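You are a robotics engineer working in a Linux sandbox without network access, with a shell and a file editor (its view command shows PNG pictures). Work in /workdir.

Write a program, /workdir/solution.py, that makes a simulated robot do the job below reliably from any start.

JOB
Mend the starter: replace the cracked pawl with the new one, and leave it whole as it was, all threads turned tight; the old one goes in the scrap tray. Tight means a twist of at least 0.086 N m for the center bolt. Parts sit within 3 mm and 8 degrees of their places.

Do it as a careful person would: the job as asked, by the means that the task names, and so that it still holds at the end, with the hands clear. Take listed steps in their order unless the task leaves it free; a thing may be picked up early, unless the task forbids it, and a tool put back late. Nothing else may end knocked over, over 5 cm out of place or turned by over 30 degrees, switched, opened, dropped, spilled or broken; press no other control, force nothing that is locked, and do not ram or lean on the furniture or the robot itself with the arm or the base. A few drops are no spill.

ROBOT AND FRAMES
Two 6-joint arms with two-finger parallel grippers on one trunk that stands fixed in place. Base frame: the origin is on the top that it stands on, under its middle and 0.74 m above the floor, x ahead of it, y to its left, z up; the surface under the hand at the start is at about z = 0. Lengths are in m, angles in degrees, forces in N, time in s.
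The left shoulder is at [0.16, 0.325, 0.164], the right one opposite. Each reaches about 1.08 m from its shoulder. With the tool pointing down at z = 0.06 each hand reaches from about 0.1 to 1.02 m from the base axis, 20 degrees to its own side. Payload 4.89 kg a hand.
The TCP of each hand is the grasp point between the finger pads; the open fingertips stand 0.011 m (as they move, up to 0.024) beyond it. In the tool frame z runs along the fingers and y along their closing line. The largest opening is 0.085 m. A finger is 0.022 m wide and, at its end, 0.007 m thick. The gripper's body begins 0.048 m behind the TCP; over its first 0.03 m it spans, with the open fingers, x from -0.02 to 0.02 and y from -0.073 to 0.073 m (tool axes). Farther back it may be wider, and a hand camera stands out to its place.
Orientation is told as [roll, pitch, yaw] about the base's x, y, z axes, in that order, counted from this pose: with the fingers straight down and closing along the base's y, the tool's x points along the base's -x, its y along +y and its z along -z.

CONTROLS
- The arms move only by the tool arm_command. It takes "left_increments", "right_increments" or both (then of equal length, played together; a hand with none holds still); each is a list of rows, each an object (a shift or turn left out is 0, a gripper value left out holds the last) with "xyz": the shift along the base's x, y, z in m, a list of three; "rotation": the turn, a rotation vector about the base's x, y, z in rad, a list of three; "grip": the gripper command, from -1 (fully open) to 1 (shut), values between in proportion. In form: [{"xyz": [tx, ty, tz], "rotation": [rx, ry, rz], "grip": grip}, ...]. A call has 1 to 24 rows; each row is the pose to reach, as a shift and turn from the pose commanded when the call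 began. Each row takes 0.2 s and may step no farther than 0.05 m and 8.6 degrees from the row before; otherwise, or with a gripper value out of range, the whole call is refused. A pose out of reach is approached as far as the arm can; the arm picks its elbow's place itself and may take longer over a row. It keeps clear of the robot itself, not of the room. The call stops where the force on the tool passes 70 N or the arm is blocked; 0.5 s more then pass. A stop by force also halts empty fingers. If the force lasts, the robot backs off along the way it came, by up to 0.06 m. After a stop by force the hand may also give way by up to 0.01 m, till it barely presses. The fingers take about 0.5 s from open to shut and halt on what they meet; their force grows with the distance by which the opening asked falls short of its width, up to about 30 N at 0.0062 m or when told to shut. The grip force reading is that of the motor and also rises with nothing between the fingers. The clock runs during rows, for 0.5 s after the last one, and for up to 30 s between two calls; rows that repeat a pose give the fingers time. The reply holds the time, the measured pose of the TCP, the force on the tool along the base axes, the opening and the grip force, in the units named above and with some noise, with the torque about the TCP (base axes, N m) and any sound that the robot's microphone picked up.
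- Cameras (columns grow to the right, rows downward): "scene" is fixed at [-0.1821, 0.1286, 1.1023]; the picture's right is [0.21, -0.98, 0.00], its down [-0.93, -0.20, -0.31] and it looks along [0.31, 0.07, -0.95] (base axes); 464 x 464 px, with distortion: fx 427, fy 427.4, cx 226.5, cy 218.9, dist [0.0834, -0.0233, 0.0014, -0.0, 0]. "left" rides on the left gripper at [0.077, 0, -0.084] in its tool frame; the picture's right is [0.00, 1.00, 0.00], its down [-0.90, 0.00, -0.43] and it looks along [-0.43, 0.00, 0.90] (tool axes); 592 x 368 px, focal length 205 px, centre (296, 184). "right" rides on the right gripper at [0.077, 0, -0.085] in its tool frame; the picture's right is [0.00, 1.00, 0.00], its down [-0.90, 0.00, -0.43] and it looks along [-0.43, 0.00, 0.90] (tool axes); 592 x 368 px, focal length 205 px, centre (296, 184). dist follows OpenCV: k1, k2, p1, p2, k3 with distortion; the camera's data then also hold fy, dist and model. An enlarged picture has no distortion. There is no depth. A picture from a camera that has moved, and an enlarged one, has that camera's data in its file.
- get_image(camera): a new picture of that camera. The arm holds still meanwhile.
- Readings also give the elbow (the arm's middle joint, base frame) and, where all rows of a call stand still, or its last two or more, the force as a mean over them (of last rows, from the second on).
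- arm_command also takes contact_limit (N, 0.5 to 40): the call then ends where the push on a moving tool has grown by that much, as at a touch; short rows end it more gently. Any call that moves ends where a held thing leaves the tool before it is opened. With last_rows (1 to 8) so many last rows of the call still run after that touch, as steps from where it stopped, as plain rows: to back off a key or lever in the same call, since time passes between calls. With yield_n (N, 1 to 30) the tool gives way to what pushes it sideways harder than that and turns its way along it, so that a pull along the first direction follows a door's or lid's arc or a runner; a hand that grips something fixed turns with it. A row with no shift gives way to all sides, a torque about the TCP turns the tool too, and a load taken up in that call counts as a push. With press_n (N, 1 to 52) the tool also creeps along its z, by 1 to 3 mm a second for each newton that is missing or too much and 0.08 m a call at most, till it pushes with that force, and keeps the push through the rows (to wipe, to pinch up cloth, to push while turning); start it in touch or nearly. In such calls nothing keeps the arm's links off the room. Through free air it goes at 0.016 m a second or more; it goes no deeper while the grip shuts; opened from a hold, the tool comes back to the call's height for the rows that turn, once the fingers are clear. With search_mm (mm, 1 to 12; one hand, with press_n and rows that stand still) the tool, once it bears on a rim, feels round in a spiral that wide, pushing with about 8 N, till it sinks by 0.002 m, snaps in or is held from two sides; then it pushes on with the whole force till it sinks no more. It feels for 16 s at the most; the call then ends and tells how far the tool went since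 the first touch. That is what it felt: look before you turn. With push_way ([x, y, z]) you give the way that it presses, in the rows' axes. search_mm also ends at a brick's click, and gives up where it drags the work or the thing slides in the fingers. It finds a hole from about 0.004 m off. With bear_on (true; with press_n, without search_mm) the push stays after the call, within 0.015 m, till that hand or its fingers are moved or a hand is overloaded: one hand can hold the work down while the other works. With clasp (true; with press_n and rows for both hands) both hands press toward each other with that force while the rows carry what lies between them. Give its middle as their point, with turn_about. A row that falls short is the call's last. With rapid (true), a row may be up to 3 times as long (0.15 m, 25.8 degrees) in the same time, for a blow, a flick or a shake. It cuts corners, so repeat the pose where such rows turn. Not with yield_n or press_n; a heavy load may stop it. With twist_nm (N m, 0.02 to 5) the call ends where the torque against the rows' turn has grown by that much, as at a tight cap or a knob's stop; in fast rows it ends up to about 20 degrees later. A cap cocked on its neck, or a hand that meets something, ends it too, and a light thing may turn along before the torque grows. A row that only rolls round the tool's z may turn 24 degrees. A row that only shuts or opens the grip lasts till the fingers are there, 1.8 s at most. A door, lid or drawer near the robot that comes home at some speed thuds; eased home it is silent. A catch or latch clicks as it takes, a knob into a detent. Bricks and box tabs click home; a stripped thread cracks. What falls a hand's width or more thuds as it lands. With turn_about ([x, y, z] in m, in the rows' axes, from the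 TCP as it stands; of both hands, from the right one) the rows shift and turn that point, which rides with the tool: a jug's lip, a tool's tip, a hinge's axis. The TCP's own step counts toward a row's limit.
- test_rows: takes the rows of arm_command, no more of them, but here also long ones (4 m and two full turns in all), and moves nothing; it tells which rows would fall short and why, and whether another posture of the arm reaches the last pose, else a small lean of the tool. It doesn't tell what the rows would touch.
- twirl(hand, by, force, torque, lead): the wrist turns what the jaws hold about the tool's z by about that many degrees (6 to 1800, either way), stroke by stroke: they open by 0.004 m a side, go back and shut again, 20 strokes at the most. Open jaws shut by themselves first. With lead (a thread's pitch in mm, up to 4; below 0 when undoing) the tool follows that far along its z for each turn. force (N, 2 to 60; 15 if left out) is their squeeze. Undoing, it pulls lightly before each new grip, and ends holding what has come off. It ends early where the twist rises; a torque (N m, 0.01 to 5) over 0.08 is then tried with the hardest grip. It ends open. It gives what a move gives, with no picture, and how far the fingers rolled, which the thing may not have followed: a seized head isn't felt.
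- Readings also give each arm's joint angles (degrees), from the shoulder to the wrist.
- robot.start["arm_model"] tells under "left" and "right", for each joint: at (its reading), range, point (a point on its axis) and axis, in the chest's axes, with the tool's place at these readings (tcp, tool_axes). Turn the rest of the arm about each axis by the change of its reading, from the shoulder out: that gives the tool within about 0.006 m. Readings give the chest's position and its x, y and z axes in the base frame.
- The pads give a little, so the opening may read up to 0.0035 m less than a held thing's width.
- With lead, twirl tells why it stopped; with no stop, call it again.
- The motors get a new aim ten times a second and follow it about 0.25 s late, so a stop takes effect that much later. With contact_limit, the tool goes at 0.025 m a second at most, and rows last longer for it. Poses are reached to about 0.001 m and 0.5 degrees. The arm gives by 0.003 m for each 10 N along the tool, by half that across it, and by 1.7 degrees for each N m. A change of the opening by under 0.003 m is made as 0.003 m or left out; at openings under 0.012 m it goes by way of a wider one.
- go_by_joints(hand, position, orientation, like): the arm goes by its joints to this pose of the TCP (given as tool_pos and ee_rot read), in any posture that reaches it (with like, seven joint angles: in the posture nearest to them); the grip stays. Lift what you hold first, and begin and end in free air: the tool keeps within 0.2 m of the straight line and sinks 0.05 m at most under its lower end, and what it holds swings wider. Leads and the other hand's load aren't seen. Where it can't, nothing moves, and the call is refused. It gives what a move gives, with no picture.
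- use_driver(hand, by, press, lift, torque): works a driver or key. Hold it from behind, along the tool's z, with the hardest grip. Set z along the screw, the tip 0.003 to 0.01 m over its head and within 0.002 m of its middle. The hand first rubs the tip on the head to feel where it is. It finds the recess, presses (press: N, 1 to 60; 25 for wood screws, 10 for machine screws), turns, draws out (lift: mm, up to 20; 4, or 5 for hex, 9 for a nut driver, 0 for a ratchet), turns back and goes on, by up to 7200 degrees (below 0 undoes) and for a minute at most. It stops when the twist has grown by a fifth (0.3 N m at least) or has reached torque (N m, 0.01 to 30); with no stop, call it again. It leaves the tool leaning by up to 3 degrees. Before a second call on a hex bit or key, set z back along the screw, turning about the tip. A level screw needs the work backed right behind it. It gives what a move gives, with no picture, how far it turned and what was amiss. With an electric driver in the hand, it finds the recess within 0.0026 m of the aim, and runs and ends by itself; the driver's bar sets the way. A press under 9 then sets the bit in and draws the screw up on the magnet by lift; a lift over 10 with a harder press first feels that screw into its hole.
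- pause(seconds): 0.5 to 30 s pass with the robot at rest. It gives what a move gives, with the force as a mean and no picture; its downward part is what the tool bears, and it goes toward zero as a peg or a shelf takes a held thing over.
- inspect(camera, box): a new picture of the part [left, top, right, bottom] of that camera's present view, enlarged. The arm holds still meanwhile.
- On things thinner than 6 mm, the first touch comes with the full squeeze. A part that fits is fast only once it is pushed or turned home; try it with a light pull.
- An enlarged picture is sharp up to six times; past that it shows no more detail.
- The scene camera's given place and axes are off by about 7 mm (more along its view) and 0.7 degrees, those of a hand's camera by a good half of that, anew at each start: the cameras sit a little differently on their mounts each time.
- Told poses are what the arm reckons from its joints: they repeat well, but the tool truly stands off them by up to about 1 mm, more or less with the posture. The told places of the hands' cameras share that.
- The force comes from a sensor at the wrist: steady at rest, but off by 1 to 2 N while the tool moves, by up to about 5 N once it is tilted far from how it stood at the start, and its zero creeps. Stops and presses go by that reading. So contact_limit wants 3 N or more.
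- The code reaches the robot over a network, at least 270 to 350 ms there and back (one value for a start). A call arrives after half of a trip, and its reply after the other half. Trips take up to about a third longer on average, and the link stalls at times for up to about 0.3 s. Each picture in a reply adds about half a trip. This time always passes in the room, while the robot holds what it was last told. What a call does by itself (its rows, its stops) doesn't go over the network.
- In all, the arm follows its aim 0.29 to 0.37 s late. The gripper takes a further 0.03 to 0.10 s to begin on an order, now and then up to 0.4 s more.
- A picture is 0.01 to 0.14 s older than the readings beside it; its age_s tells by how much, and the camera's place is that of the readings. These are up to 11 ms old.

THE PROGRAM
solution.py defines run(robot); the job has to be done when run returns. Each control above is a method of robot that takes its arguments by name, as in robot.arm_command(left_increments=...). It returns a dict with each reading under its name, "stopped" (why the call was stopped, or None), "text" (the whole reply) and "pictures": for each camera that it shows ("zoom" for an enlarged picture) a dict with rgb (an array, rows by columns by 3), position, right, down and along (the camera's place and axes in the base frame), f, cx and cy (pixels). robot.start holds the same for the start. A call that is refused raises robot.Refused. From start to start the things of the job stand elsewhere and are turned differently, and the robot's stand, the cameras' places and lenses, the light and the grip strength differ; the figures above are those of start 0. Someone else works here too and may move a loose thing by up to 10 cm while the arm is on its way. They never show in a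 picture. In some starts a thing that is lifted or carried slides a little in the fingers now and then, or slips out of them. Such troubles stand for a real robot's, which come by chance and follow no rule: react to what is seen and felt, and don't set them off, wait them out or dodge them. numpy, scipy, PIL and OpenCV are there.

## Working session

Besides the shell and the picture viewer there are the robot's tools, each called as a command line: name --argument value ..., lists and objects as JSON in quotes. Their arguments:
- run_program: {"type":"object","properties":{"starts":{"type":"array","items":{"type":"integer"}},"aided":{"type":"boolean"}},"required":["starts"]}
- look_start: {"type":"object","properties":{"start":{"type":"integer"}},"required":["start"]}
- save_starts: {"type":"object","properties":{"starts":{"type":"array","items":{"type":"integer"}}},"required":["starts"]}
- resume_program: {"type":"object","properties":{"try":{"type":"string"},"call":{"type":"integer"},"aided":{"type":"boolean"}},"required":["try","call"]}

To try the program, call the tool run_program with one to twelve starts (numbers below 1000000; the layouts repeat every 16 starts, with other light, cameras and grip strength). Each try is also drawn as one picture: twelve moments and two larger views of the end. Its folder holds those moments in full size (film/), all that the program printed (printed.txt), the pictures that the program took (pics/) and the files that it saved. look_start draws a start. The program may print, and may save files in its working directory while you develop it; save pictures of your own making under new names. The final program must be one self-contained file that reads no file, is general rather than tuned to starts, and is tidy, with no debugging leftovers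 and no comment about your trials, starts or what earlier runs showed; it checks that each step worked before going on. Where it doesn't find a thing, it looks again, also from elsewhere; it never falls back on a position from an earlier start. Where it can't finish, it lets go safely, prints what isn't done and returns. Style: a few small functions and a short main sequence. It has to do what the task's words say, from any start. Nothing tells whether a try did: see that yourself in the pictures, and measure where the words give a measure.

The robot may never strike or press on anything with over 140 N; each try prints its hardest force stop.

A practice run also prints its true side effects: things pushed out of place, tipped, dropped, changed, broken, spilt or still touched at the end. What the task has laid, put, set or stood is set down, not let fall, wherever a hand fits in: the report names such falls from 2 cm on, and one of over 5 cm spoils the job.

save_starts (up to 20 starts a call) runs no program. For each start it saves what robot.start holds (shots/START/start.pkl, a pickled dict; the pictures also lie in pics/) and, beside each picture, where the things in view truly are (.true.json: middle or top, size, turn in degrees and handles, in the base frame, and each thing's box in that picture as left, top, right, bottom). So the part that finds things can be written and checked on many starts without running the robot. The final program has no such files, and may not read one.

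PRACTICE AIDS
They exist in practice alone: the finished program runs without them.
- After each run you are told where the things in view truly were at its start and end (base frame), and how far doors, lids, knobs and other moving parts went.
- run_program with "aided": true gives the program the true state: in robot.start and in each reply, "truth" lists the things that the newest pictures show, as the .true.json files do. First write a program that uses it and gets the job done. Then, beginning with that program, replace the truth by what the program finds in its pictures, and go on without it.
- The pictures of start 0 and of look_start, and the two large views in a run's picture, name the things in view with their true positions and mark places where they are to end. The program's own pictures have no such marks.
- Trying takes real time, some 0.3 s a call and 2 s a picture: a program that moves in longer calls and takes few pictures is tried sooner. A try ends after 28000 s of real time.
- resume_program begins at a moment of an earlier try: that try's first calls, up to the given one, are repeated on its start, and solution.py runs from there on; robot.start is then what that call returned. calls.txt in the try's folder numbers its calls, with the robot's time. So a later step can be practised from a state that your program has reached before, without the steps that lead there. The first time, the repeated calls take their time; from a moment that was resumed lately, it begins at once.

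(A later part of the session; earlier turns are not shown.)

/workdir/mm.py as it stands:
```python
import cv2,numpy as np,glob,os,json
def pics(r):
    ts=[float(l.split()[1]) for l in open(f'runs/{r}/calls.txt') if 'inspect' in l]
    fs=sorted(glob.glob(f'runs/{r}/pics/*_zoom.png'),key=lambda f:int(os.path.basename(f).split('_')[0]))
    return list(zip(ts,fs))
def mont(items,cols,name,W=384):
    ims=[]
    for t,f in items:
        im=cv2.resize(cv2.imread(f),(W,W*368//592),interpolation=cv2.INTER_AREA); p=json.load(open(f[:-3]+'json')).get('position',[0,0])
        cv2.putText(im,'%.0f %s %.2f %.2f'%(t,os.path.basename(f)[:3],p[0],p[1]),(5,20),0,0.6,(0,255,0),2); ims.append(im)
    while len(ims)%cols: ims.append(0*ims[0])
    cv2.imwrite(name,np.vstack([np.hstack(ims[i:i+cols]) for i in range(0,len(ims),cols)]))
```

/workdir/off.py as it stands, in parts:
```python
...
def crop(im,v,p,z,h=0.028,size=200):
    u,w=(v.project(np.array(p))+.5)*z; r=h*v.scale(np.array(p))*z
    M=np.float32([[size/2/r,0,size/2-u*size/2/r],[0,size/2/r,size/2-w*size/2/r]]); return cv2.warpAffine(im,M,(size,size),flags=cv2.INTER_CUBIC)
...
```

run_program --starts '[92,93,94,95,96,97,98,99,100,101,102,103]'

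```text
start 92: the program ran to its end; ended at 1331 s after 673 calls; force stops 0; side effects: none; picture: runs/040_start92/film.png
truly, at the start (base frame, m): recoil starter middle [0.144, -0.146, 0.027], turned 86.0 degrees; new pawl middle [-0.009, -0.152, 0.006], turned 81.0 degrees; starter pawl middle [0.134, -0.151, 0.032], turned -94.0 degrees; friction plate middle [0.16, -0.147, 0.044], turned 86.0 degrees; spacer washer middle [0.16, -0.147, 0.054], turned 86.0 degrees; center bolt middle [0.16, -0.147, 0.053], turned 86.0 degrees; cracked pawl middle [0.187, -0.143, 0.032], turned 86.0 degrees; scrap top [0.015, 0.17, 0.004], turned 90.0 degrees
truly, at the end (base frame, m): recoil starter middle [0.145, -0.146, 0.027], turned 87.0 degrees; new pawl middle [-0.009, -0.152, 0.006], turned 81.0 degrees; starter pawl middle [0.222, 0.059, 0.006], turned -127.0 degrees; friction plate middle [0.22, -0.03, 0.006], turned 42.0 degrees; spacer washer middle [0.22, -0.03, 0.015], turned 42.0 degrees; center bolt middle [0.22, -0.03, 0.015], turned -169.0 degrees; cracked pawl middle [0.187, -0.143, 0.032], turned 87.0 degrees; scrap top [0.015, 0.17, 0.004], turned 90.0 degrees
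While trying to put the cracked pawl in the scrap tray: there was no room to take the cracked pawl.
While trying to put the cracked pawl in the scrap tray: there was no room to take the cracked pawl.
While trying to put the cracked pawl in the scrap tray: there was no room to take the cracked pawl.
While trying to put the cracked pawl in the scrap tray: there was no room to take the cracked pawl.
While trying to put the cracked pawl in the scrap tray: there was no room to take the cracked pawl.
While trying to put the cracked pawl in the scrap tray: there was no room to take the cracked pawl.
Not done: put the cracked pawl in the scrap tray; set the new pawl on its pin; put the friction plate, washer and bolt back; tighten the center bolt.

start 93: the program ran to its end; ended at 877 s after 395 calls; force stops 0; side effects: none; picture: runs/040_start93/film.png
truly, at the start (base frame, m): recoil starter middle [0.053, -0.239, 0.027], turned 97.0 degrees; new pawl middle [0.209, 0.03, 0.006], turned 175.0 degrees; starter pawl middle [0.044, -0.246, 0.032], turned -83.0 degrees; friction plate middle [0.069, -0.237, 0.044], turned 97.0 degrees; spacer washer middle [0.069, -0.237, 0.054], turned 97.0 degrees; center bolt middle [0.069, -0.237, 0.053], turned 97.0 degrees; cracked pawl middle [0.094, -0.228, 0.032], turned 97.0 degrees; scrap top [0.015, 0.17, 0.004], turned 90.0 degrees
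truly, at the end (base frame, m): recoil starter middle [0.058, -0.25, 0.027], turned 140.0 degrees; new pawl middle [0.081, -0.213, 0.032], turned 140.0 degrees; starter pawl middle [0.057, -0.26, 0.032], turned -39.0 degrees; friction plate middle [0.069, -0.237, 0.044], turned 177.0 degrees; spacer washer middle [0.069, -0.237, 0.054], turned 175.0 degrees; center bolt middle [0.069, -0.237, 0.053], turned 64.0 degrees; cracked pawl middle [0.014, 0.142, 0.01], turned 161.0 degrees; scrap top [0.015, 0.17, 0.004], turned 90.0 degrees
The starter is mended.

start 94: the program ran to its end; ended at 1052 s after 494 calls; force stops 0; side effects: none; picture: runs/040_start94/film.png
truly, at the start (base frame, m): recoil starter middle [0.022, -0.203, 0.027], turned 89.0 degrees; new pawl middle [0.156, 0.02, 0.006], turned 67.0 degrees; starter pawl middle [0.012, -0.209, 0.032], turned -91.0 degrees; friction plate middle [0.038, -0.204, 0.044], turned 89.0 degrees; spacer washer middle [0.038, -0.204, 0.054], turned 89.0 degrees; center bolt middle [0.038, -0.204, 0.053], turned 89.0 degrees; cracked pawl middle [0.064, -0.198, 0.032], turned 89.0 degrees; scrap top [0.015, 0.17, 0.004], turned 90.0 degrees
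truly, at the end (base frame, m): recoil starter middle [0.02, -0.204, 0.027], turned 89.0 degrees; new pawl middle [0.062, -0.199, 0.032], turned 90.0 degrees; starter pawl middle [0.011, -0.21, 0.032], turned -90.0 degrees; friction plate middle [0.037, -0.204, 0.044], turned 14.0 degrees; spacer washer middle [0.037, -0.204, 0.054], turned 17.0 degrees; center bolt middle [0.037, -0.204, 0.053], turned 152.0 degrees
The starter is mended.

start 95: the program ran to its end; ended at 1383 s after 767 calls; force stops 0; side effects: none; picture: runs/040_start95/film.png
truly, at the start (base frame, m): recoil starter middle [0.155, -0.177, 0.027], turned 142.0 degrees; new pawl middle [-0.008, -0.079, 0.006], turned 147.0 degrees; starter pawl middle [0.153, -0.188, 0.032], turned -38.0 degrees; friction plate middle [0.165, -0.164, 0.044], turned 142.0 degrees; spacer washer middle [0.165, -0.164, 0.054], turned 142.0 degrees; center bolt middle [0.165, -0.164, 0.053], turned 142.0 degrees; cracked pawl middle [0.176, -0.14, 0.032], turned 142.0 degrees; scrap top [0.015, 0.17, 0.004], turned 90.0 degrees
truly, at the end (base frame, m): recoil starter middle [0.154, -0.176, 0.027], turned 138.0 degrees; new pawl middle [0.178, -0.141, 0.032], turned 138.0 degrees; starter pawl middle [0.152, -0.186, 0.032], turned -42.0 degrees; friction plate middle [0.165, -0.164, 0.044], turned -57.0 degrees; spacer washer middle [0.165, -0.164, 0.054], turned -57.0 degrees; center bolt middle [0.165, -0.163, 0.053], turned 61.0 degrees; cracked pawl middle [0.014, 0.146, 0.01], turned 41.0 degrees; scrap top [0.015, 0.17, 0.004], turned 90.0 degrees
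While trying to set the new pawl on its pin: the new pawl is not where it was.
The starter is mended.

start 96: the program ran to its end; ended at 1106 s after 550 calls; force stops 0; side effects: none; picture: runs/040_start96/film.png
truly, at the start (base frame, m): recoil starter middle [0.184, 0.173, 0.027], turned -90.0 degrees; new pawl middle [0.146, 0.001, 0.006], turned 19.0 degrees; starter pawl middle [0.193, 0.179, 0.032], turned 90.0 degrees; friction plate middle [0.168, 0.173, 0.044], turned -90.0 degrees; spacer washer middle [0.168, 0.173, 0.054], turned -90.0 degrees; center bolt middle [0.168, 0.173, 0.053], turned -90.0 degrees; cracked pawl middle [0.142, 0.167, 0.032], turned -90.0 degrees; scrap top [0.051, -0.122, 0.004], turned 2.0 degrees; recoil starter leaflet middle [0.499, 0.115, 0.133], turned -81.0 degrees
truly, at the end (base frame, m): recoil starter middle [0.183, 0.173, 0.027], turned -90.0 degrees; new pawl middle [0.141, 0.167, 0.032], turned -89.0 degrees; starter pawl middle [0.192, 0.179, 0.032], turned 90.0 degrees; friction plate middle [0.166, 0.173, 0.044], turned -138.0 degrees; spacer washer middle [0.166, 0.173, 0.054], turned -138.0 degrees; center bolt middle [0.167, 0.173, 0.053], turned -17.0 degrees; cracked pawl middle [0.05, -0.102, 0.01], turned 13.0 degrees; scrap top [0.051, -0.122, 0.004], turned 2.0 degrees
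While trying to set the new pawl on its pin: the new pawl is not where it was.
The starter is mended.

start 97: the program ran to its end; ended at 2495 s after 1471 calls; force stops 0; side effects: rs bolt on the floor; picture: runs/040_start97/film.png
truly, at the start (base frame, m): recoil starter middle [0.16, 0.223, 0.027], turned -66.0 degrees; new pawl middle [-0.001, -0.098, 0.006], turned 67.0 degrees; starter pawl middle [0.166, 0.232, 0.032], turned 114.0 degrees; friction plate middle [0.145, 0.216, 0.044], turned -66.0 degrees; center bolt middle [0.145, 0.216, 0.053], turned -66.0 degrees; cracked pawl middle [0.124, 0.201, 0.032], turned -66.0 degrees; scrap top [0.135, -0.22, 0.004], turned -90.0 degrees; electrical tape roll middle [0.529, -0.03, 0.57], turned -87.0 degrees; recoil starter leaflet middle [0.451, 0.035, 0.133], turned -83.0 degrees
truly, at the end (base frame, m): recoil starter middle [0.16, 0.222, 0.027], turned -65.0 degrees; new pawl middle [0.124, 0.2, 0.032], turned -65.0 degrees; starter pawl middle [0.166, 0.232, 0.032], turned 115.0 degrees; friction plate middle [0.247, 0.105, 0.006], turned -37.0 degrees; spacer washer middle [0.114, 0.09, 0.004], turned 14.0 degrees; cracked pawl middle [0.136, -0.196, 0.01], turned -139.0 degrees; scrap top [0.135, -0.22, 0.004], turned -90.0 degrees
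While trying to put the friction plate, washer and bolt back: the stack came apart.
While trying to put the friction plate, washer and bolt back: the center bolt is not to be found.
While trying to put the friction plate, washer and bolt back: the center bolt is not to be found.
While trying to put the friction plate, washer and bolt back: the center bolt is not to be found.
While trying to put the friction plate, washer and bolt back: the center bolt is not to be found.
While trying to put the friction plate, washer and bolt back: the center bolt is not to be found.
Not done: put the friction plate, washer and bolt back; tighten the center bolt.

start 98: the program ran to its end; ended at 936 s after 468 calls; force stops 0; side effects: none; picture: runs/040_start98/film.png
truly, at the start (base frame, m): recoil starter middle [0.036, -0.176, 0.027], turned 99.0 degrees; new pawl middle [0.134, 0.11, 0.006], turned -21.0 degrees; starter pawl middle [0.028, -0.183, 0.032], turned -81.0 degrees; friction plate middle [0.052, -0.173, 0.044], turned 99.0 degrees; spacer washer middle [0.052, -0.173, 0.054], turned 99.0 degrees; center bolt middle [0.052, -0.173, 0.053], turned 99.0 degrees; cracked pawl middle [0.077, -0.164, 0.032], turned 99.0 degrees; scrap top [0.015, 0.22, 0.004], turned 90.0 degrees
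truly, at the end (base frame, m): recoil starter middle [0.037, -0.175, 0.027], turned 97.0 degrees; new pawl middle [0.077, -0.164, 0.032], turned 98.0 degrees; starter pawl middle [0.028, -0.182, 0.032], turned -83.0 degrees; friction plate middle [0.053, -0.173, 0.044], turned 61.0 degrees; spacer washer middle [0.053, -0.173, 0.054], turned 60.0 degrees; center bolt middle [0.053, -0.173, 0.053], turned -161.0 degrees; cracked pawl middle [0.015, 0.193, 0.01], turned 162.0 degrees; scrap top [0.015, 0.22, 0.004], turned 90.0 degrees
The starter is mended.

start 99: the program ran to its end; ended at 891 s after 400 calls; force stops 0; side effects: none; picture: runs/040_start99/film.png
truly, at the start (base frame, m): recoil starter middle [0.058, -0.179, 0.027], turned 91.0 degrees; new pawl middle [0.116, -0.036, 0.006], turned 61.0 degrees; starter pawl middle [0.049, -0.185, 0.032], turned -89.0 degrees; friction plate middle [0.074, -0.179, 0.044], turned 91.0 degrees; spacer washer middle [0.074, -0.179, 0.054], turned 91.0 degrees; center bolt middle [0.074, -0.179, 0.053], turned 91.0 degrees; cracked pawl middle [0.1, -0.173, 0.032], turned 91.0 degrees; scrap top [0.015, 0.17, 0.004], turned 90.0 degrees
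truly, at the end (base frame, m): recoil starter middle [0.059, -0.179, 0.027], turned 92.0 degrees; new pawl middle [0.101, -0.172, 0.032], turned 92.0 degrees; starter pawl middle [0.05, -0.185, 0.032], turned -88.0 degrees; friction plate middle [0.076, -0.179, 0.044], turned 18.0 degrees; spacer washer middle [0.076, -0.178, 0.054], turned 17.0 degrees; center bolt middle [0.076, -0.178, 0.053], turned 164.0 degrees; cracked pawl middle [0.014, 0.146, 0.01], turned 41.0 degrees; scrap top [0.015, 0.17, 0.004], turned 90.0 degrees
The starter is mended.

start 100: the program ran to its end; ended at 932 s after 472 calls; force stops 0; side effects: none; picture: runs/040_start100/film.png
truly, at the start (base frame, m): recoil starter middle [0.174, 0.141, 0.027], turned -108.0 degrees; new pawl middle [0.106, -0.059, 0.006], turned -10.0 degrees; starter pawl middle [0.185, 0.143, 0.032], turned 72.0 degrees; friction plate middle [0.159, 0.146, 0.044], turned -108.0 degrees; scrap top [0.135, -0.22, 0.004], turned -90.0 degrees; electrical tape roll middle [0.529, -0.03, 0.57], turned -87.0 degrees; recoil starter leaflet middle [0.445, 0.171, 0.133], turned -89.0 degrees; oil filter middle [0.529, -0.24, 0.601], turned -92.0 degrees; rust loosener spray can middle [0.529, 0.33, 0.661], turned -97.0 degrees
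truly, at the end (base frame, m): recoil starter middle [0.174, 0.141, 0.027], turned -108.0 degrees; new pawl middle [0.132, 0.148, 0.032], turned -107.0 degrees; starter pawl middle [0.184, 0.143, 0.032], turned 72.0 degrees; friction plate middle [0.158, 0.146, 0.044], turned -141.0 degrees; spacer washer middle [0.158, 0.146, 0.054], turned -141.0 degrees; center bolt middle [0.158, 0.146, 0.053], turned -5.0 degrees; cracked pawl middle [0.137, -0.196, 0.01], turned -139.0 degrees; scrap top [0.135, -0.22, 0.004], turned -90.0 degrees
The starter is mended.

start 101: the program ran to its end; ended at 978 s after 479 calls; force stops 0; side effects: none; picture: runs/040_start101/film.png
truly, at the start (base frame, m): recoil starter middle [0.068, 0.161, 0.027], turned -104.0 degrees; new pawl middle [0.02, -0.143, 0.006], turned 173.0 degrees; starter pawl middle [0.078, 0.164, 0.032], turned 76.0 degrees; friction plate middle [0.052, 0.165, 0.044], turned -104.0 degrees; spacer washer middle [0.052, 0.165, 0.054], turned -104.0 degrees; center bolt middle [0.052, 0.165, 0.053], turned -104.0 degrees; cracked pawl middle [0.025, 0.165, 0.032], turned -104.0 degrees; scrap top [0.135, -0.22, 0.004], turned -90.0 degrees; recoil starter leaflet middle [0.395, 0.01, 0.133], turned -107.0 degrees; silicone spray can middle [0.529, 0.47, 0.661], turned -86.0 degrees; scrap tray middle [0.135, -0.22, 0.015], turned -90.0 degrees
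truly, at the end (base frame, m): recoil starter middle [0.067, 0.16, 0.027], turned -103.0 degrees; new pawl middle [0.025, 0.164, 0.032], turned -103.0 degrees; starter pawl middle [0.077, 0.163, 0.032], turned 77.0 degrees; friction plate middle [0.051, 0.164, 0.044], turned -132.0 degrees; spacer washer middle [0.051, 0.164, 0.054], turned -133.0 degrees; center bolt middle [0.051, 0.164, 0.053], turned 0.0 degrees; cracked pawl middle [0.136, -0.196, 0.01], turned -139.0 degrees; scrap top [0.135, -0.22, 0.004], turned -90.0 degrees
The starter is mended.

start 102: the program ran to its end; ended at 944 s after 411 calls; force stops 0; side effects: none; picture: runs/040_start102/film.png
truly, at the start (base frame, m): recoil starter middle [0.13, -0.175, 0.027], turned 102.0 degrees; new pawl middle [0.09, -0.043, 0.006], turned -98.0 degrees; starter pawl middle [0.122, -0.183, 0.032], turned -78.0 degrees; friction plate middle [0.146, -0.172, 0.044], turned 102.0 degrees; spacer washer middle [0.146, -0.172, 0.054], turned 102.0 degrees; center bolt middle [0.146, -0.172, 0.053], turned 102.0 degrees; cracked pawl middle [0.17, -0.161, 0.032], turned 102.0 degrees; scrap top [0.015, 0.17, 0.004], turned 90.0 degrees
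truly, at the end (base frame, m): recoil starter middle [0.13, -0.176, 0.027], turned 102.0 degrees; new pawl middle [0.171, -0.161, 0.032], turned 103.0 degrees; starter pawl middle [0.123, -0.184, 0.032], turned -77.0 degrees; friction plate middle [0.146, -0.173, 0.044], turned 37.0 degrees; spacer washer middle [0.147, -0.173, 0.054], turned 36.0 degrees; center bolt middle [0.147, -0.173, 0.053], turned 175.0 degrees; cracked pawl middle [0.013, 0.146, 0.01], turned 41.0 degrees; scrap top [0.015, 0.17, 0.004], turned 90.0 degrees
The starter is mended.

start 103: the program ran to its end; ended at 872 s after 390 calls; force stops 0; side effects: none; picture: runs/040_start103/film.png
truly, at the start (base frame, m): recoil starter middle [0.043, -0.195, 0.027], turned 137.0 degrees; new pawl middle [0.242, -0.12, 0.006], turned -92.0 degrees; friction plate middle [0.054, -0.183, 0.044], turned 137.0 degrees; spacer washer middle [0.054, -0.183, 0.054], turned 137.0 degrees; center bolt middle [0.054, -0.183, 0.053], turned 137.0 degrees; cracked pawl middle [0.068, -0.16, 0.032], turned 137.0 degrees; scrap top [0.015, 0.17, 0.004], turned 90.0 degrees
truly, at the end (base frame, m): recoil starter middle [0.045, -0.195, 0.027], turned 137.0 degrees; new pawl middle [0.069, -0.16, 0.032], turned 137.0 degrees; starter pawl middle [0.043, -0.205, 0.032], turned -43.0 degrees; friction plate middle [0.056, -0.183, 0.044], turned 19.0 degrees; spacer washer middle [0.056, -0.183, 0.054], turned 19.0 degrees; center bolt middle [0.056, -0.183, 0.053], turned 152.0 degrees; cracked pawl middle [0.014, 0.143, 0.01], turned 160.0 degrees; scrap top [0.015, 0.17, 0.004], turned 90.0 degrees
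The starter is mended.
```

```bash
cd /workdir && cmp solution.py solution_040.py && echo same && wc -l solution.py && ls runs | tail -14 && cat runs/040_start92/printed.txt | tail -30 && echo ------ && cat runs/040_start97/printed.txt | tail -30
```

```text
same
1250 solution.py
039_start90
039_start91
040_start100
040_start101
040_start102
040_start103
040_start92
040_start93
040_start94
040_start95
040_start96
040_start97
040_start98
040_start99
While trying to put the cracked pawl in the scrap tray: there was no room to take the cracked pawl.
While trying to put the cracked pawl in the scrap tray: there was no room to take the cracked pawl.
While trying to put the cracked pawl in the scrap tray: there was no room to take the cracked pawl.
While trying to put the cracked pawl in the scrap tray: there was no room to take the cracked pawl.
While trying to put the cracked pawl in the scrap tray: there was no room to take the cracked pawl.
While trying to put the cracked pawl in the scrap tray: there was no room to take the cracked pawl.
Not done: put the cracked pawl in the scrap tray; set the new pawl on its pin; put the friction plate, washer and bolt back; tighten the center bolt.
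------
While trying to put the friction plate, washer and bolt back: the stack came apart.
While trying to put the friction plate, washer and bolt back: the center bolt is not to be found.
While trying to put the friction plate, washer and bolt back: the center bolt is not to be found.
While trying to put the friction plate, washer and bolt back: the center bolt is not to be found.
While trying to put the friction plate, washer and bolt back: the center bolt is not to be found.
While trying to put the friction plate, washer and bolt back: the center bolt is not to be found.
Not done: put the friction plate, washer and bolt back; tighten the center bolt.
```

View /workdir/runs/040_start92/film.png

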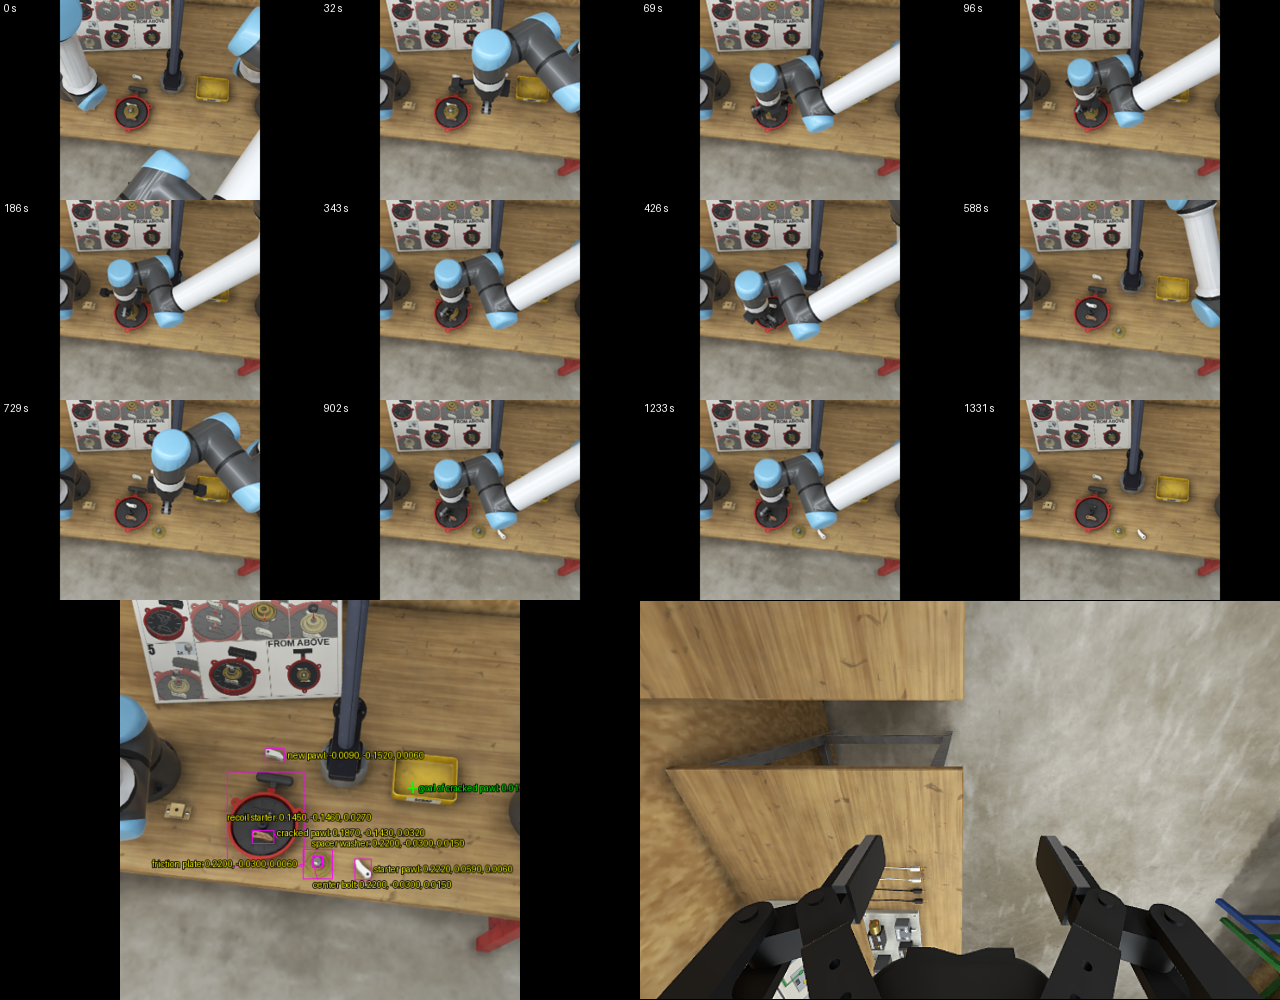

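View /workdir/runs/040_start97/film.png

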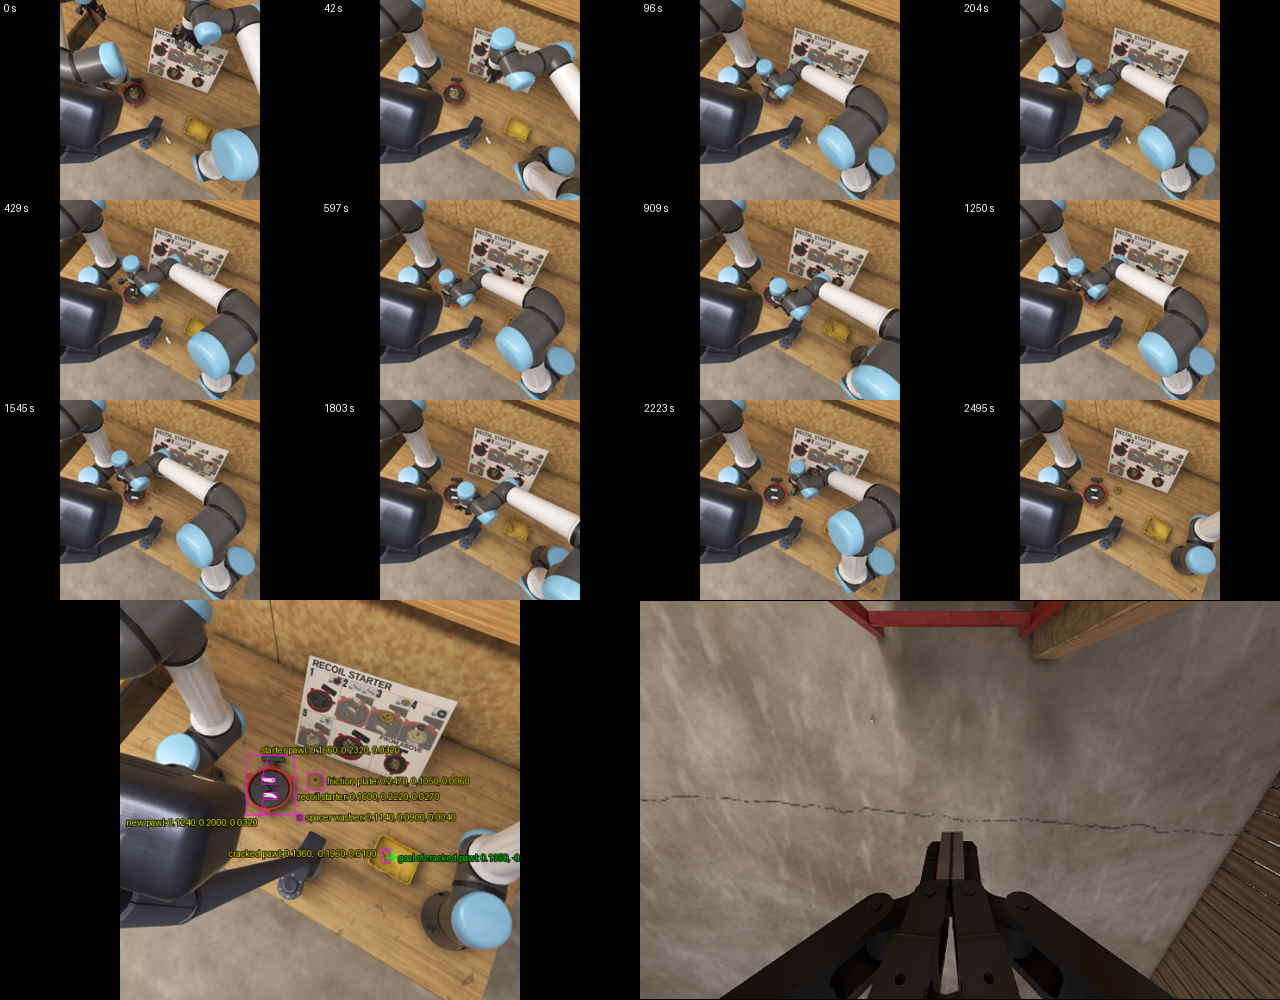

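View /workdir/runs/040_start94/film.png

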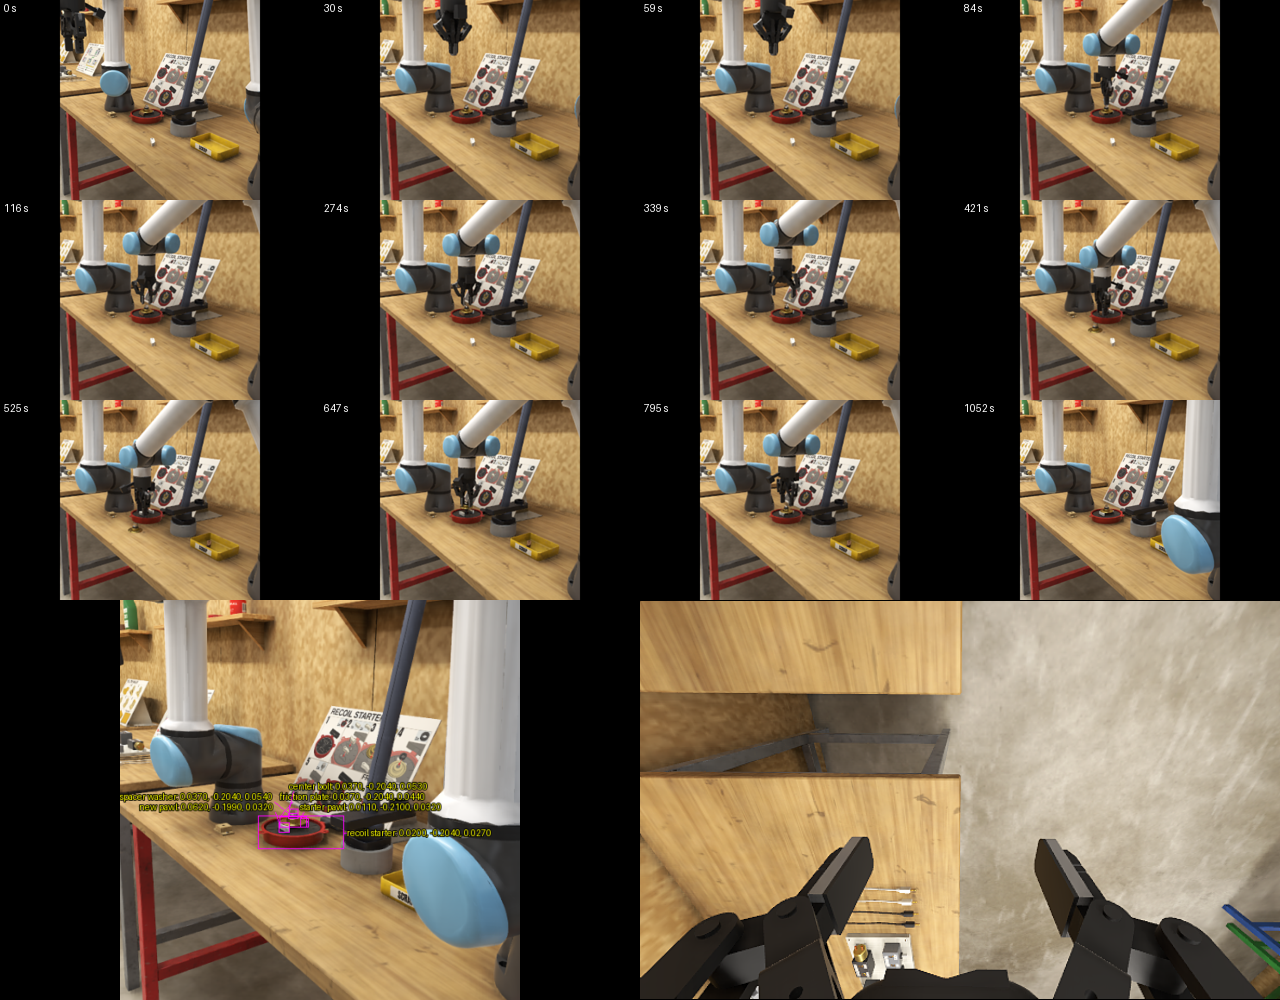

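```bash
cd /workdir && ls runs/040_start94/film runs/040_start94 | head -40; python3 -c "
from mm import *
for s in ('040_start92','040_start97'):
    p=pics(s); print(s,len(p)); print([(round(x[0]),str(x[1]).split('/')[-1]) for x in p][:140])
"; grep -n -i -E "thud|left the tool|leaves|slip" runs/040_start97/calls.txt | cut -c1-220 | head; grep -n "no room to take" -B45 -A8 solution.py | head -150
```

```text
runs/040_start94:
calls.txt
film
film.png
pics
printed.txt
solution.py

runs/040_start94/film:
00_0s.png
01_30s.png
02_59s.png
03_84s.png
04_116s.png
05_274s.png
06_339s.png
07_421s.png
08_525s.png
09_647s.png
10_795s.png
11_1052s.png
040_start92 95
[(20, '012_zoom.png'), (30, '019_zoom.png'), (36, '026_zoom.png'), (50, '035_zoom.png'), (58, '041_zoom.png'), (72, '050_zoom.png'), (81, '059_zoom.png'), (110, '076_zoom.png'), (202, '097_zoom.png'), (293, '117_zoom.png'), (337, '135_zoom.png'), (341, '137_zoom.png'), (347, '145_zoom.png'), (351, '147_zoom.png'), (362, '159_zoom.png'), (385, '173_zoom.png'), (387, '175_zoom.png'), (396, '182_zoom.png'), (407, '190_zoom.png'), (411, '192_zoom.png'), (417, '199_zoom.png'), (429, '207_zoom.png'), (440, '214_zoom.png'), (454, '222_zoom.png'), (466, '229_zoom.png'), (483, '238_zoom.png'), (498, '245_zoom.png'), (516, '253_zoom.png'), (535, '261_zoom.png'), (558, '269_zoom.png'), (567, '276_zoom.png'), (577, '283_zoom.png'), (594, '289_zoom.png'), (604, '295_zoom.png'), (617, '301_zoom.png'), (624, '307_zoom.png'), (635, '314_zoom.png'), (647, '321_zoom.png'), (658, '329_zoom.png'), (686, '339_zoom.png'), (700, '348_zoom.png'), (711, '354_zoom.png'), (724, '360_zoom.png'), (731, '366_zoom.png'), (740, '373_zoom.png'), (750, '380_zoom.png'), (754, '382_zoom.png'), (761, '389_zoom.png'), (773, '397_zoom.png'), (784, '404_zoom.png'),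 (818, '420_zoom.png'), (854, '440_zoom.png'), (865, '447_zoom.png'), (878, '453_zoom.png'), (885, '458_zoom.png'), (894, '465_zoom.png'), (904, '473_zoom.png'), (908, '475_zoom.png'), (915, '482_zoom.png'), (926, '489_zoom.png'), (938, '496_zoom.png'), (962, '506_zoom.png'), (973, '512_zoom.png'), (986, '518_zoom.png'), (993, '523_zoom.png'), (1002, '531_zoom.png'), (1012, '538_zoom.png'), (1016, '540_zoom.png'), (1023, '547_zoom.png'), (1034, '554_zoom.png'), (1046, '561_zoom.png'), (1072, '571_zoom.png'), (1082, '577_zoom.png'), (1095, '583_zoom.png'), (1102, '588_zoom.png'), (1111, '596_zoom.png'), (1122, '603_zoom.png'), (1125, '605_zoom.png'), (1132, '612_zoom.png'), (1144, '619_zoom.png'), (1156, '626_zoom.png'), (1181, '636_zoom.png'), (1191, '642_zoom.png'), (1204, '648_zoom.png'), (1211, '653_zoom.png'), (1220, '660_zoom.png'), (1230, '667_zoom.png'), (1234, '670_zoom.png'), (1241, '677_zoom.png'), (1253, '684_zoom.png'), (1265, '691_zoom.png'), (1291, '700_zoom.png'), (1301, '707_zoom.png'), (1314, '713_zoom.png'), (1321, '718_zoom.png')]
040_start97 186
[(18, '012_zoom.png'), (28, '019_zoom.png'), (35, '026_zoom.png'), (49, '035_zoom.png'), (56, '041_zoom.png'), (72, '050_zoom.png'), (80, '058_zoom.png'), (105, '075_zoom.png'), (198, '096_zoom.png'), (292, '116_zoom.png'), (338, '134_zoom.png'), (342, '136_zoom.png'), (349, '144_zoom.png'), (352, '146_zoom.png'), (363, '158_zoom.png'), (387, '172_zoom.png'), (389, '174_zoom.png'), (398, '181_zoom.png'), (410, '189_zoom.png'), (414, '191_zoom.png'), (460, '269_zoom.png'), (473, '280_zoom.png'), (494, '291_zoom.png'), (496, '293_zoom.png'), (504, '298_zoom.png'), (514, '306_zoom.png'), (525, '313_zoom.png'), (562, '338_zoom.png'), (585, '350_zoom.png'), (588, '352_zoom.png'), (600, '361_zoom.png'), (609, '368_zoom.png'),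 (617, '375_zoom.png'), (620, '377_zoom.png'), (627, '384_zoom.png'), (639, '392_zoom.png'), (652, '403_zoom.png'), (712, '436_zoom.png'), (714, '438_zoom.png'), (716, '440_zoom.png'), (718, '442_zoom.png'), (737, '453_zoom.png'), (739, '456_zoom.png'), (756, '465_zoom.png'), (766, '471_zoom.png'), (780, '478_zoom.png'), (787, '483_zoom.png'), (798, '490_zoom.png'), (802, '492_zoom.png'), (814, '503_zoom.png'), (838, '517_zoom.png'), (840, '519_zoom.png'), (842, '521_zoom.png'), (851, '528_zoom.png'), (861, '535_zoom.png'), (871, '543_zoom.png'), (888, '550_zoom.png'), (897, '557_zoom.png'), (910, '566_zoom.png'), (939, '598_zoom.png'), (962, '627_zoom.png'), (997, '662_zoom.png'), (1007, '669_zoom.png'), (1018, '677_zoom.png'), (1033, '684_zoom.png'), (1046, '691_zoom.png'), (1059, '698_zoom.png'), (1076, '703_zoom.png'), (1087, '709_zoom.png'), (1100, '715_zoom.png'), (1107, '720_zoom.png'), (1117, '727_zoom.png'), (1127, '735_zoom.png'), (1137, '742_zoom.png'), (1152, '749_zoom.png'), (1162, '756_zoom.png'), (1172, '763_zoom.png'), (1187, '771_zoom.png'), (1196, '778_zoom.png'), (1206, '785_zoom.png'), (1220, '792_zoom.png'), (1231, '799_zoom.png'), (1242, '806_zoom.png'), (1257, '814_zoom.png'), (1270, '821_zoom.png'), (1283, '828_zoom.png'), (1300, '835_zoom.png'), (1309, '842_zoom.png'), (1318, '850_zoom.png'), (1335, '855_zoom.png'), (1346, '861_zoom.png'), (1359, '867_zoom.png'), (1367, '872_zoom.png'), (1383, '881_zoom.png'), (1394, '888_zoom.png'), (1407, '894_zoom.png'), (1414, '899_zoom.png'), (1424, '906_zoom.png'), (1427, '908_zoom.png'), (1429, '910_zoom.png'), (1489, '946_zoom.png'), (1492, '948_zoom.png'), (1506, '956_zoom.png'), (1510, '958_zoom.png'), (1517, '965_zoom.png'), (1527, '972_zoom.png'), (1537, '979_zoom.png'), (1552, '987_zoom.png'), (1562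, '994_zoom.png'), (1576, '1002_zoom.png'), (1590, '1009_zoom.png'), (1599, '1016_zoom.png'), (1609, '1023_zoom.png'), (1624, '1030_zoom.png'), (1634, '1038_zoom.png'), (1645, '1045_zoom.png'), (1659, '1052_zoom.png'), (1672, '1059_zoom.png'), (1686, '1066_zoom.png'), (1705, '1071_zoom.png'), (1716, '1078_zoom.png'), (1729, '1084_zoom.png'), (1737, '1089_zoom.png'), (1748, '1096_zoom.png'), (1758, '1103_zoom.png'), (1769, '1110_zoom.png'), (1783, '1117_zoom.png'), (1792, '1124_zoom.png'), (1806, '1133_zoom.png'), (1821, '1140_zoom.png'), (1830, '1147_zoom.png'), (1840, '1154_zoom.png'), (1854, '1161_zoom.png'), (1865, '1168_zoom.png'), (1876, '1175_zoom.png'), (1891, '1182_zoom.png'), (1904, '1190_zoom.png'), (1918, '1197_zoom.png'), (1938, '1202_zoom.png'), (1949, '1208_zoom.png')]
989-            grip = inv(part.foot(bench.places[part])) @ upright(hand.pose)
990-            ends = [spot @ grip for spot in bench.free_spots(part) if apart(spot, hand.pose) > 0.05]
991-            for end in itertools.islice(bench.reachable(ends, hand.pose, [hand.width], part), 1):
992-                hand.travel(above(end, 0.005))
993-    if hand.held_width or hand.shut and hand.width > 0.005:
994-        hand.feel(above(hand.pose, 0.02 - hand.pose[2, 3]))
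995-    release(bench)
996-    hand.rise(CLEAR_Z)
997-    bench.survey([])
998-
999-
1000-def move(bench, part, start, end, width):
1001-    pick(bench, part, start, width)
1002-    put(bench, end)
1003-
1004-
1005-def make_room(bench, part):
1006-    """Sets aside the nearest loose part that may keep the fingers from this one."""
1007-    T = bench.places[part]
1008-    for other, place in sorted(bench.others(part), key=lambda item: apart(item[1], T)):
1009-        if other.grips and apart(place, T) < other.radius + part.width and not in_stack(bench, other):
1010-            way = plan(bench, other, bench.free_spots(other))
1011-            if way:
1012-                return move(bench, other, *way)
1013-
1014-
1015-def bring(bench, part, base, seats, is_there):
1016-    """Brings the part to a seat on the base; by way of the bench if it must be set right or handed over."""
1017-    if base:
1018-        bench.locate(base)
1019-    bench.locate(part)
1020-    for _ in range(8):
1021-        if is_there(bench.places[part]):
1022-            return
1023-        T, way = bench.places[part], None
1024-        spots = [bench.places[base] @ seat for seat in seats] if base else bench.free_spots(part)
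1025-        if base in (TRAY, None) or tilt_of(T) < 3 and part not in bench.load(STARTER):
1026-            way = plan(bench, part, spots)
1027-        elif tilt_of(T) > LEAN and not (part is BOLT and part in bench.load(STARTER)):
1028-            way = plan(bench, part, spots if part is BOLT and tilt_of(T) < 140 else bench.free_spots(part), tip=True)
1029-        way = way or plan(bench, part, bench.free_spots(part))
1030-        way = way or part is not WASHER and plan(bench, part, bench.free_spots(part), anyhow=True)
1031-        if not way:
1032-            bench.misses.clear()
1033-            make_room(bench, part)
1034:            raise Trouble(f'there was no room to take the {part.name}')
1035-        move(bench, part, *way)
1036-        if tilt_of(bench.places[part]) > 5 or not bench.see(part):
1037-            bench.locate(part)
1038-    raise Trouble(f'the {part.name} does not get to its place')
1039-
1040-
1041-# ---------------------------------------------------------------- the bolt
1042-
```

```bash
cd /workdir && python3 -c "
from PIL import Image
import glob
fs=sorted(glob.glob('runs/040_start94/film/*'))
print(fs)
ims=[Image.open(f).convert('RGB') for f in fs]
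sel=[ims[i] for i in (7,8,10)]
W=Image.new('RGB',(1500,400))
for i,im in enumerate(sel):
    w,h=im.size
    W.paste(im.crop((int(w*.6),int(h*.58),int(w*.98),int(h*.88))).resize((500,400),Image.LANCZOS),(500*i,0))
W.save('m94.png')
"
```

```text
['runs/040_start94/film/00_0s.png', 'runs/040_start94/film/01_30s.png', 'runs/040_start94/film/02_59s.png', 'runs/040_start94/film/03_84s.png', 'runs/040_start94/film/04_116s.png', 'runs/040_start94/film/05_274s.png', 'runs/040_start94/film/06_339s.png', 'runs/040_start94/film/07_421s.png', 'runs/040_start94/film/08_525s.png', 'runs/040_start94/film/09_647s.png', 'runs/040_start94/film/10_795s.png', 'runs/040_start94/film/11_1052s.png']
```

View /workdir/m94.png

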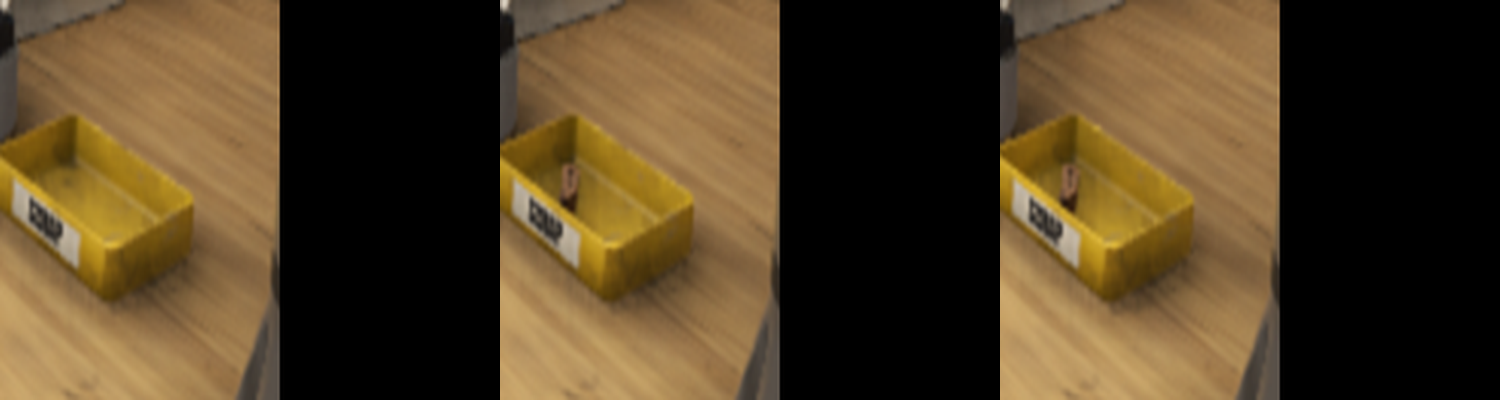

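```bash
cd /workdir && python3 -c "
from mm import *
mont([x for x in pics('040_start92') if 395<x[0]<570],4,'m92.png')
mont([x for x in pics('040_start97') if 598<x[0]<900],5,'m97.png')
"; sed -n 425,445p runs/040_start97/calls.txt | cut -c1-200
```

```text
425 754.4 s arm_command
426 755.6 s arm_command
427 756.0 s inspect
428 757.8 s arm_command
429 758.3 s test_rows
430 763.5 s arm_command
431 764.8 s arm_command
432 766.2 s pause
433 766.5 s inspect
434 767.1 s test_rows
435 772.6 s arm_command
436 776.6 s arm_command
437 777.9 s arm_command
438 779.3 s pause
439 779.7 s inspect
440 780.3 s test_rows
441 784.0 s arm_command
442 785.2 s arm_command
443 786.6 s pause
444 787.0 s inspect
445 787.6 s test_rows
```

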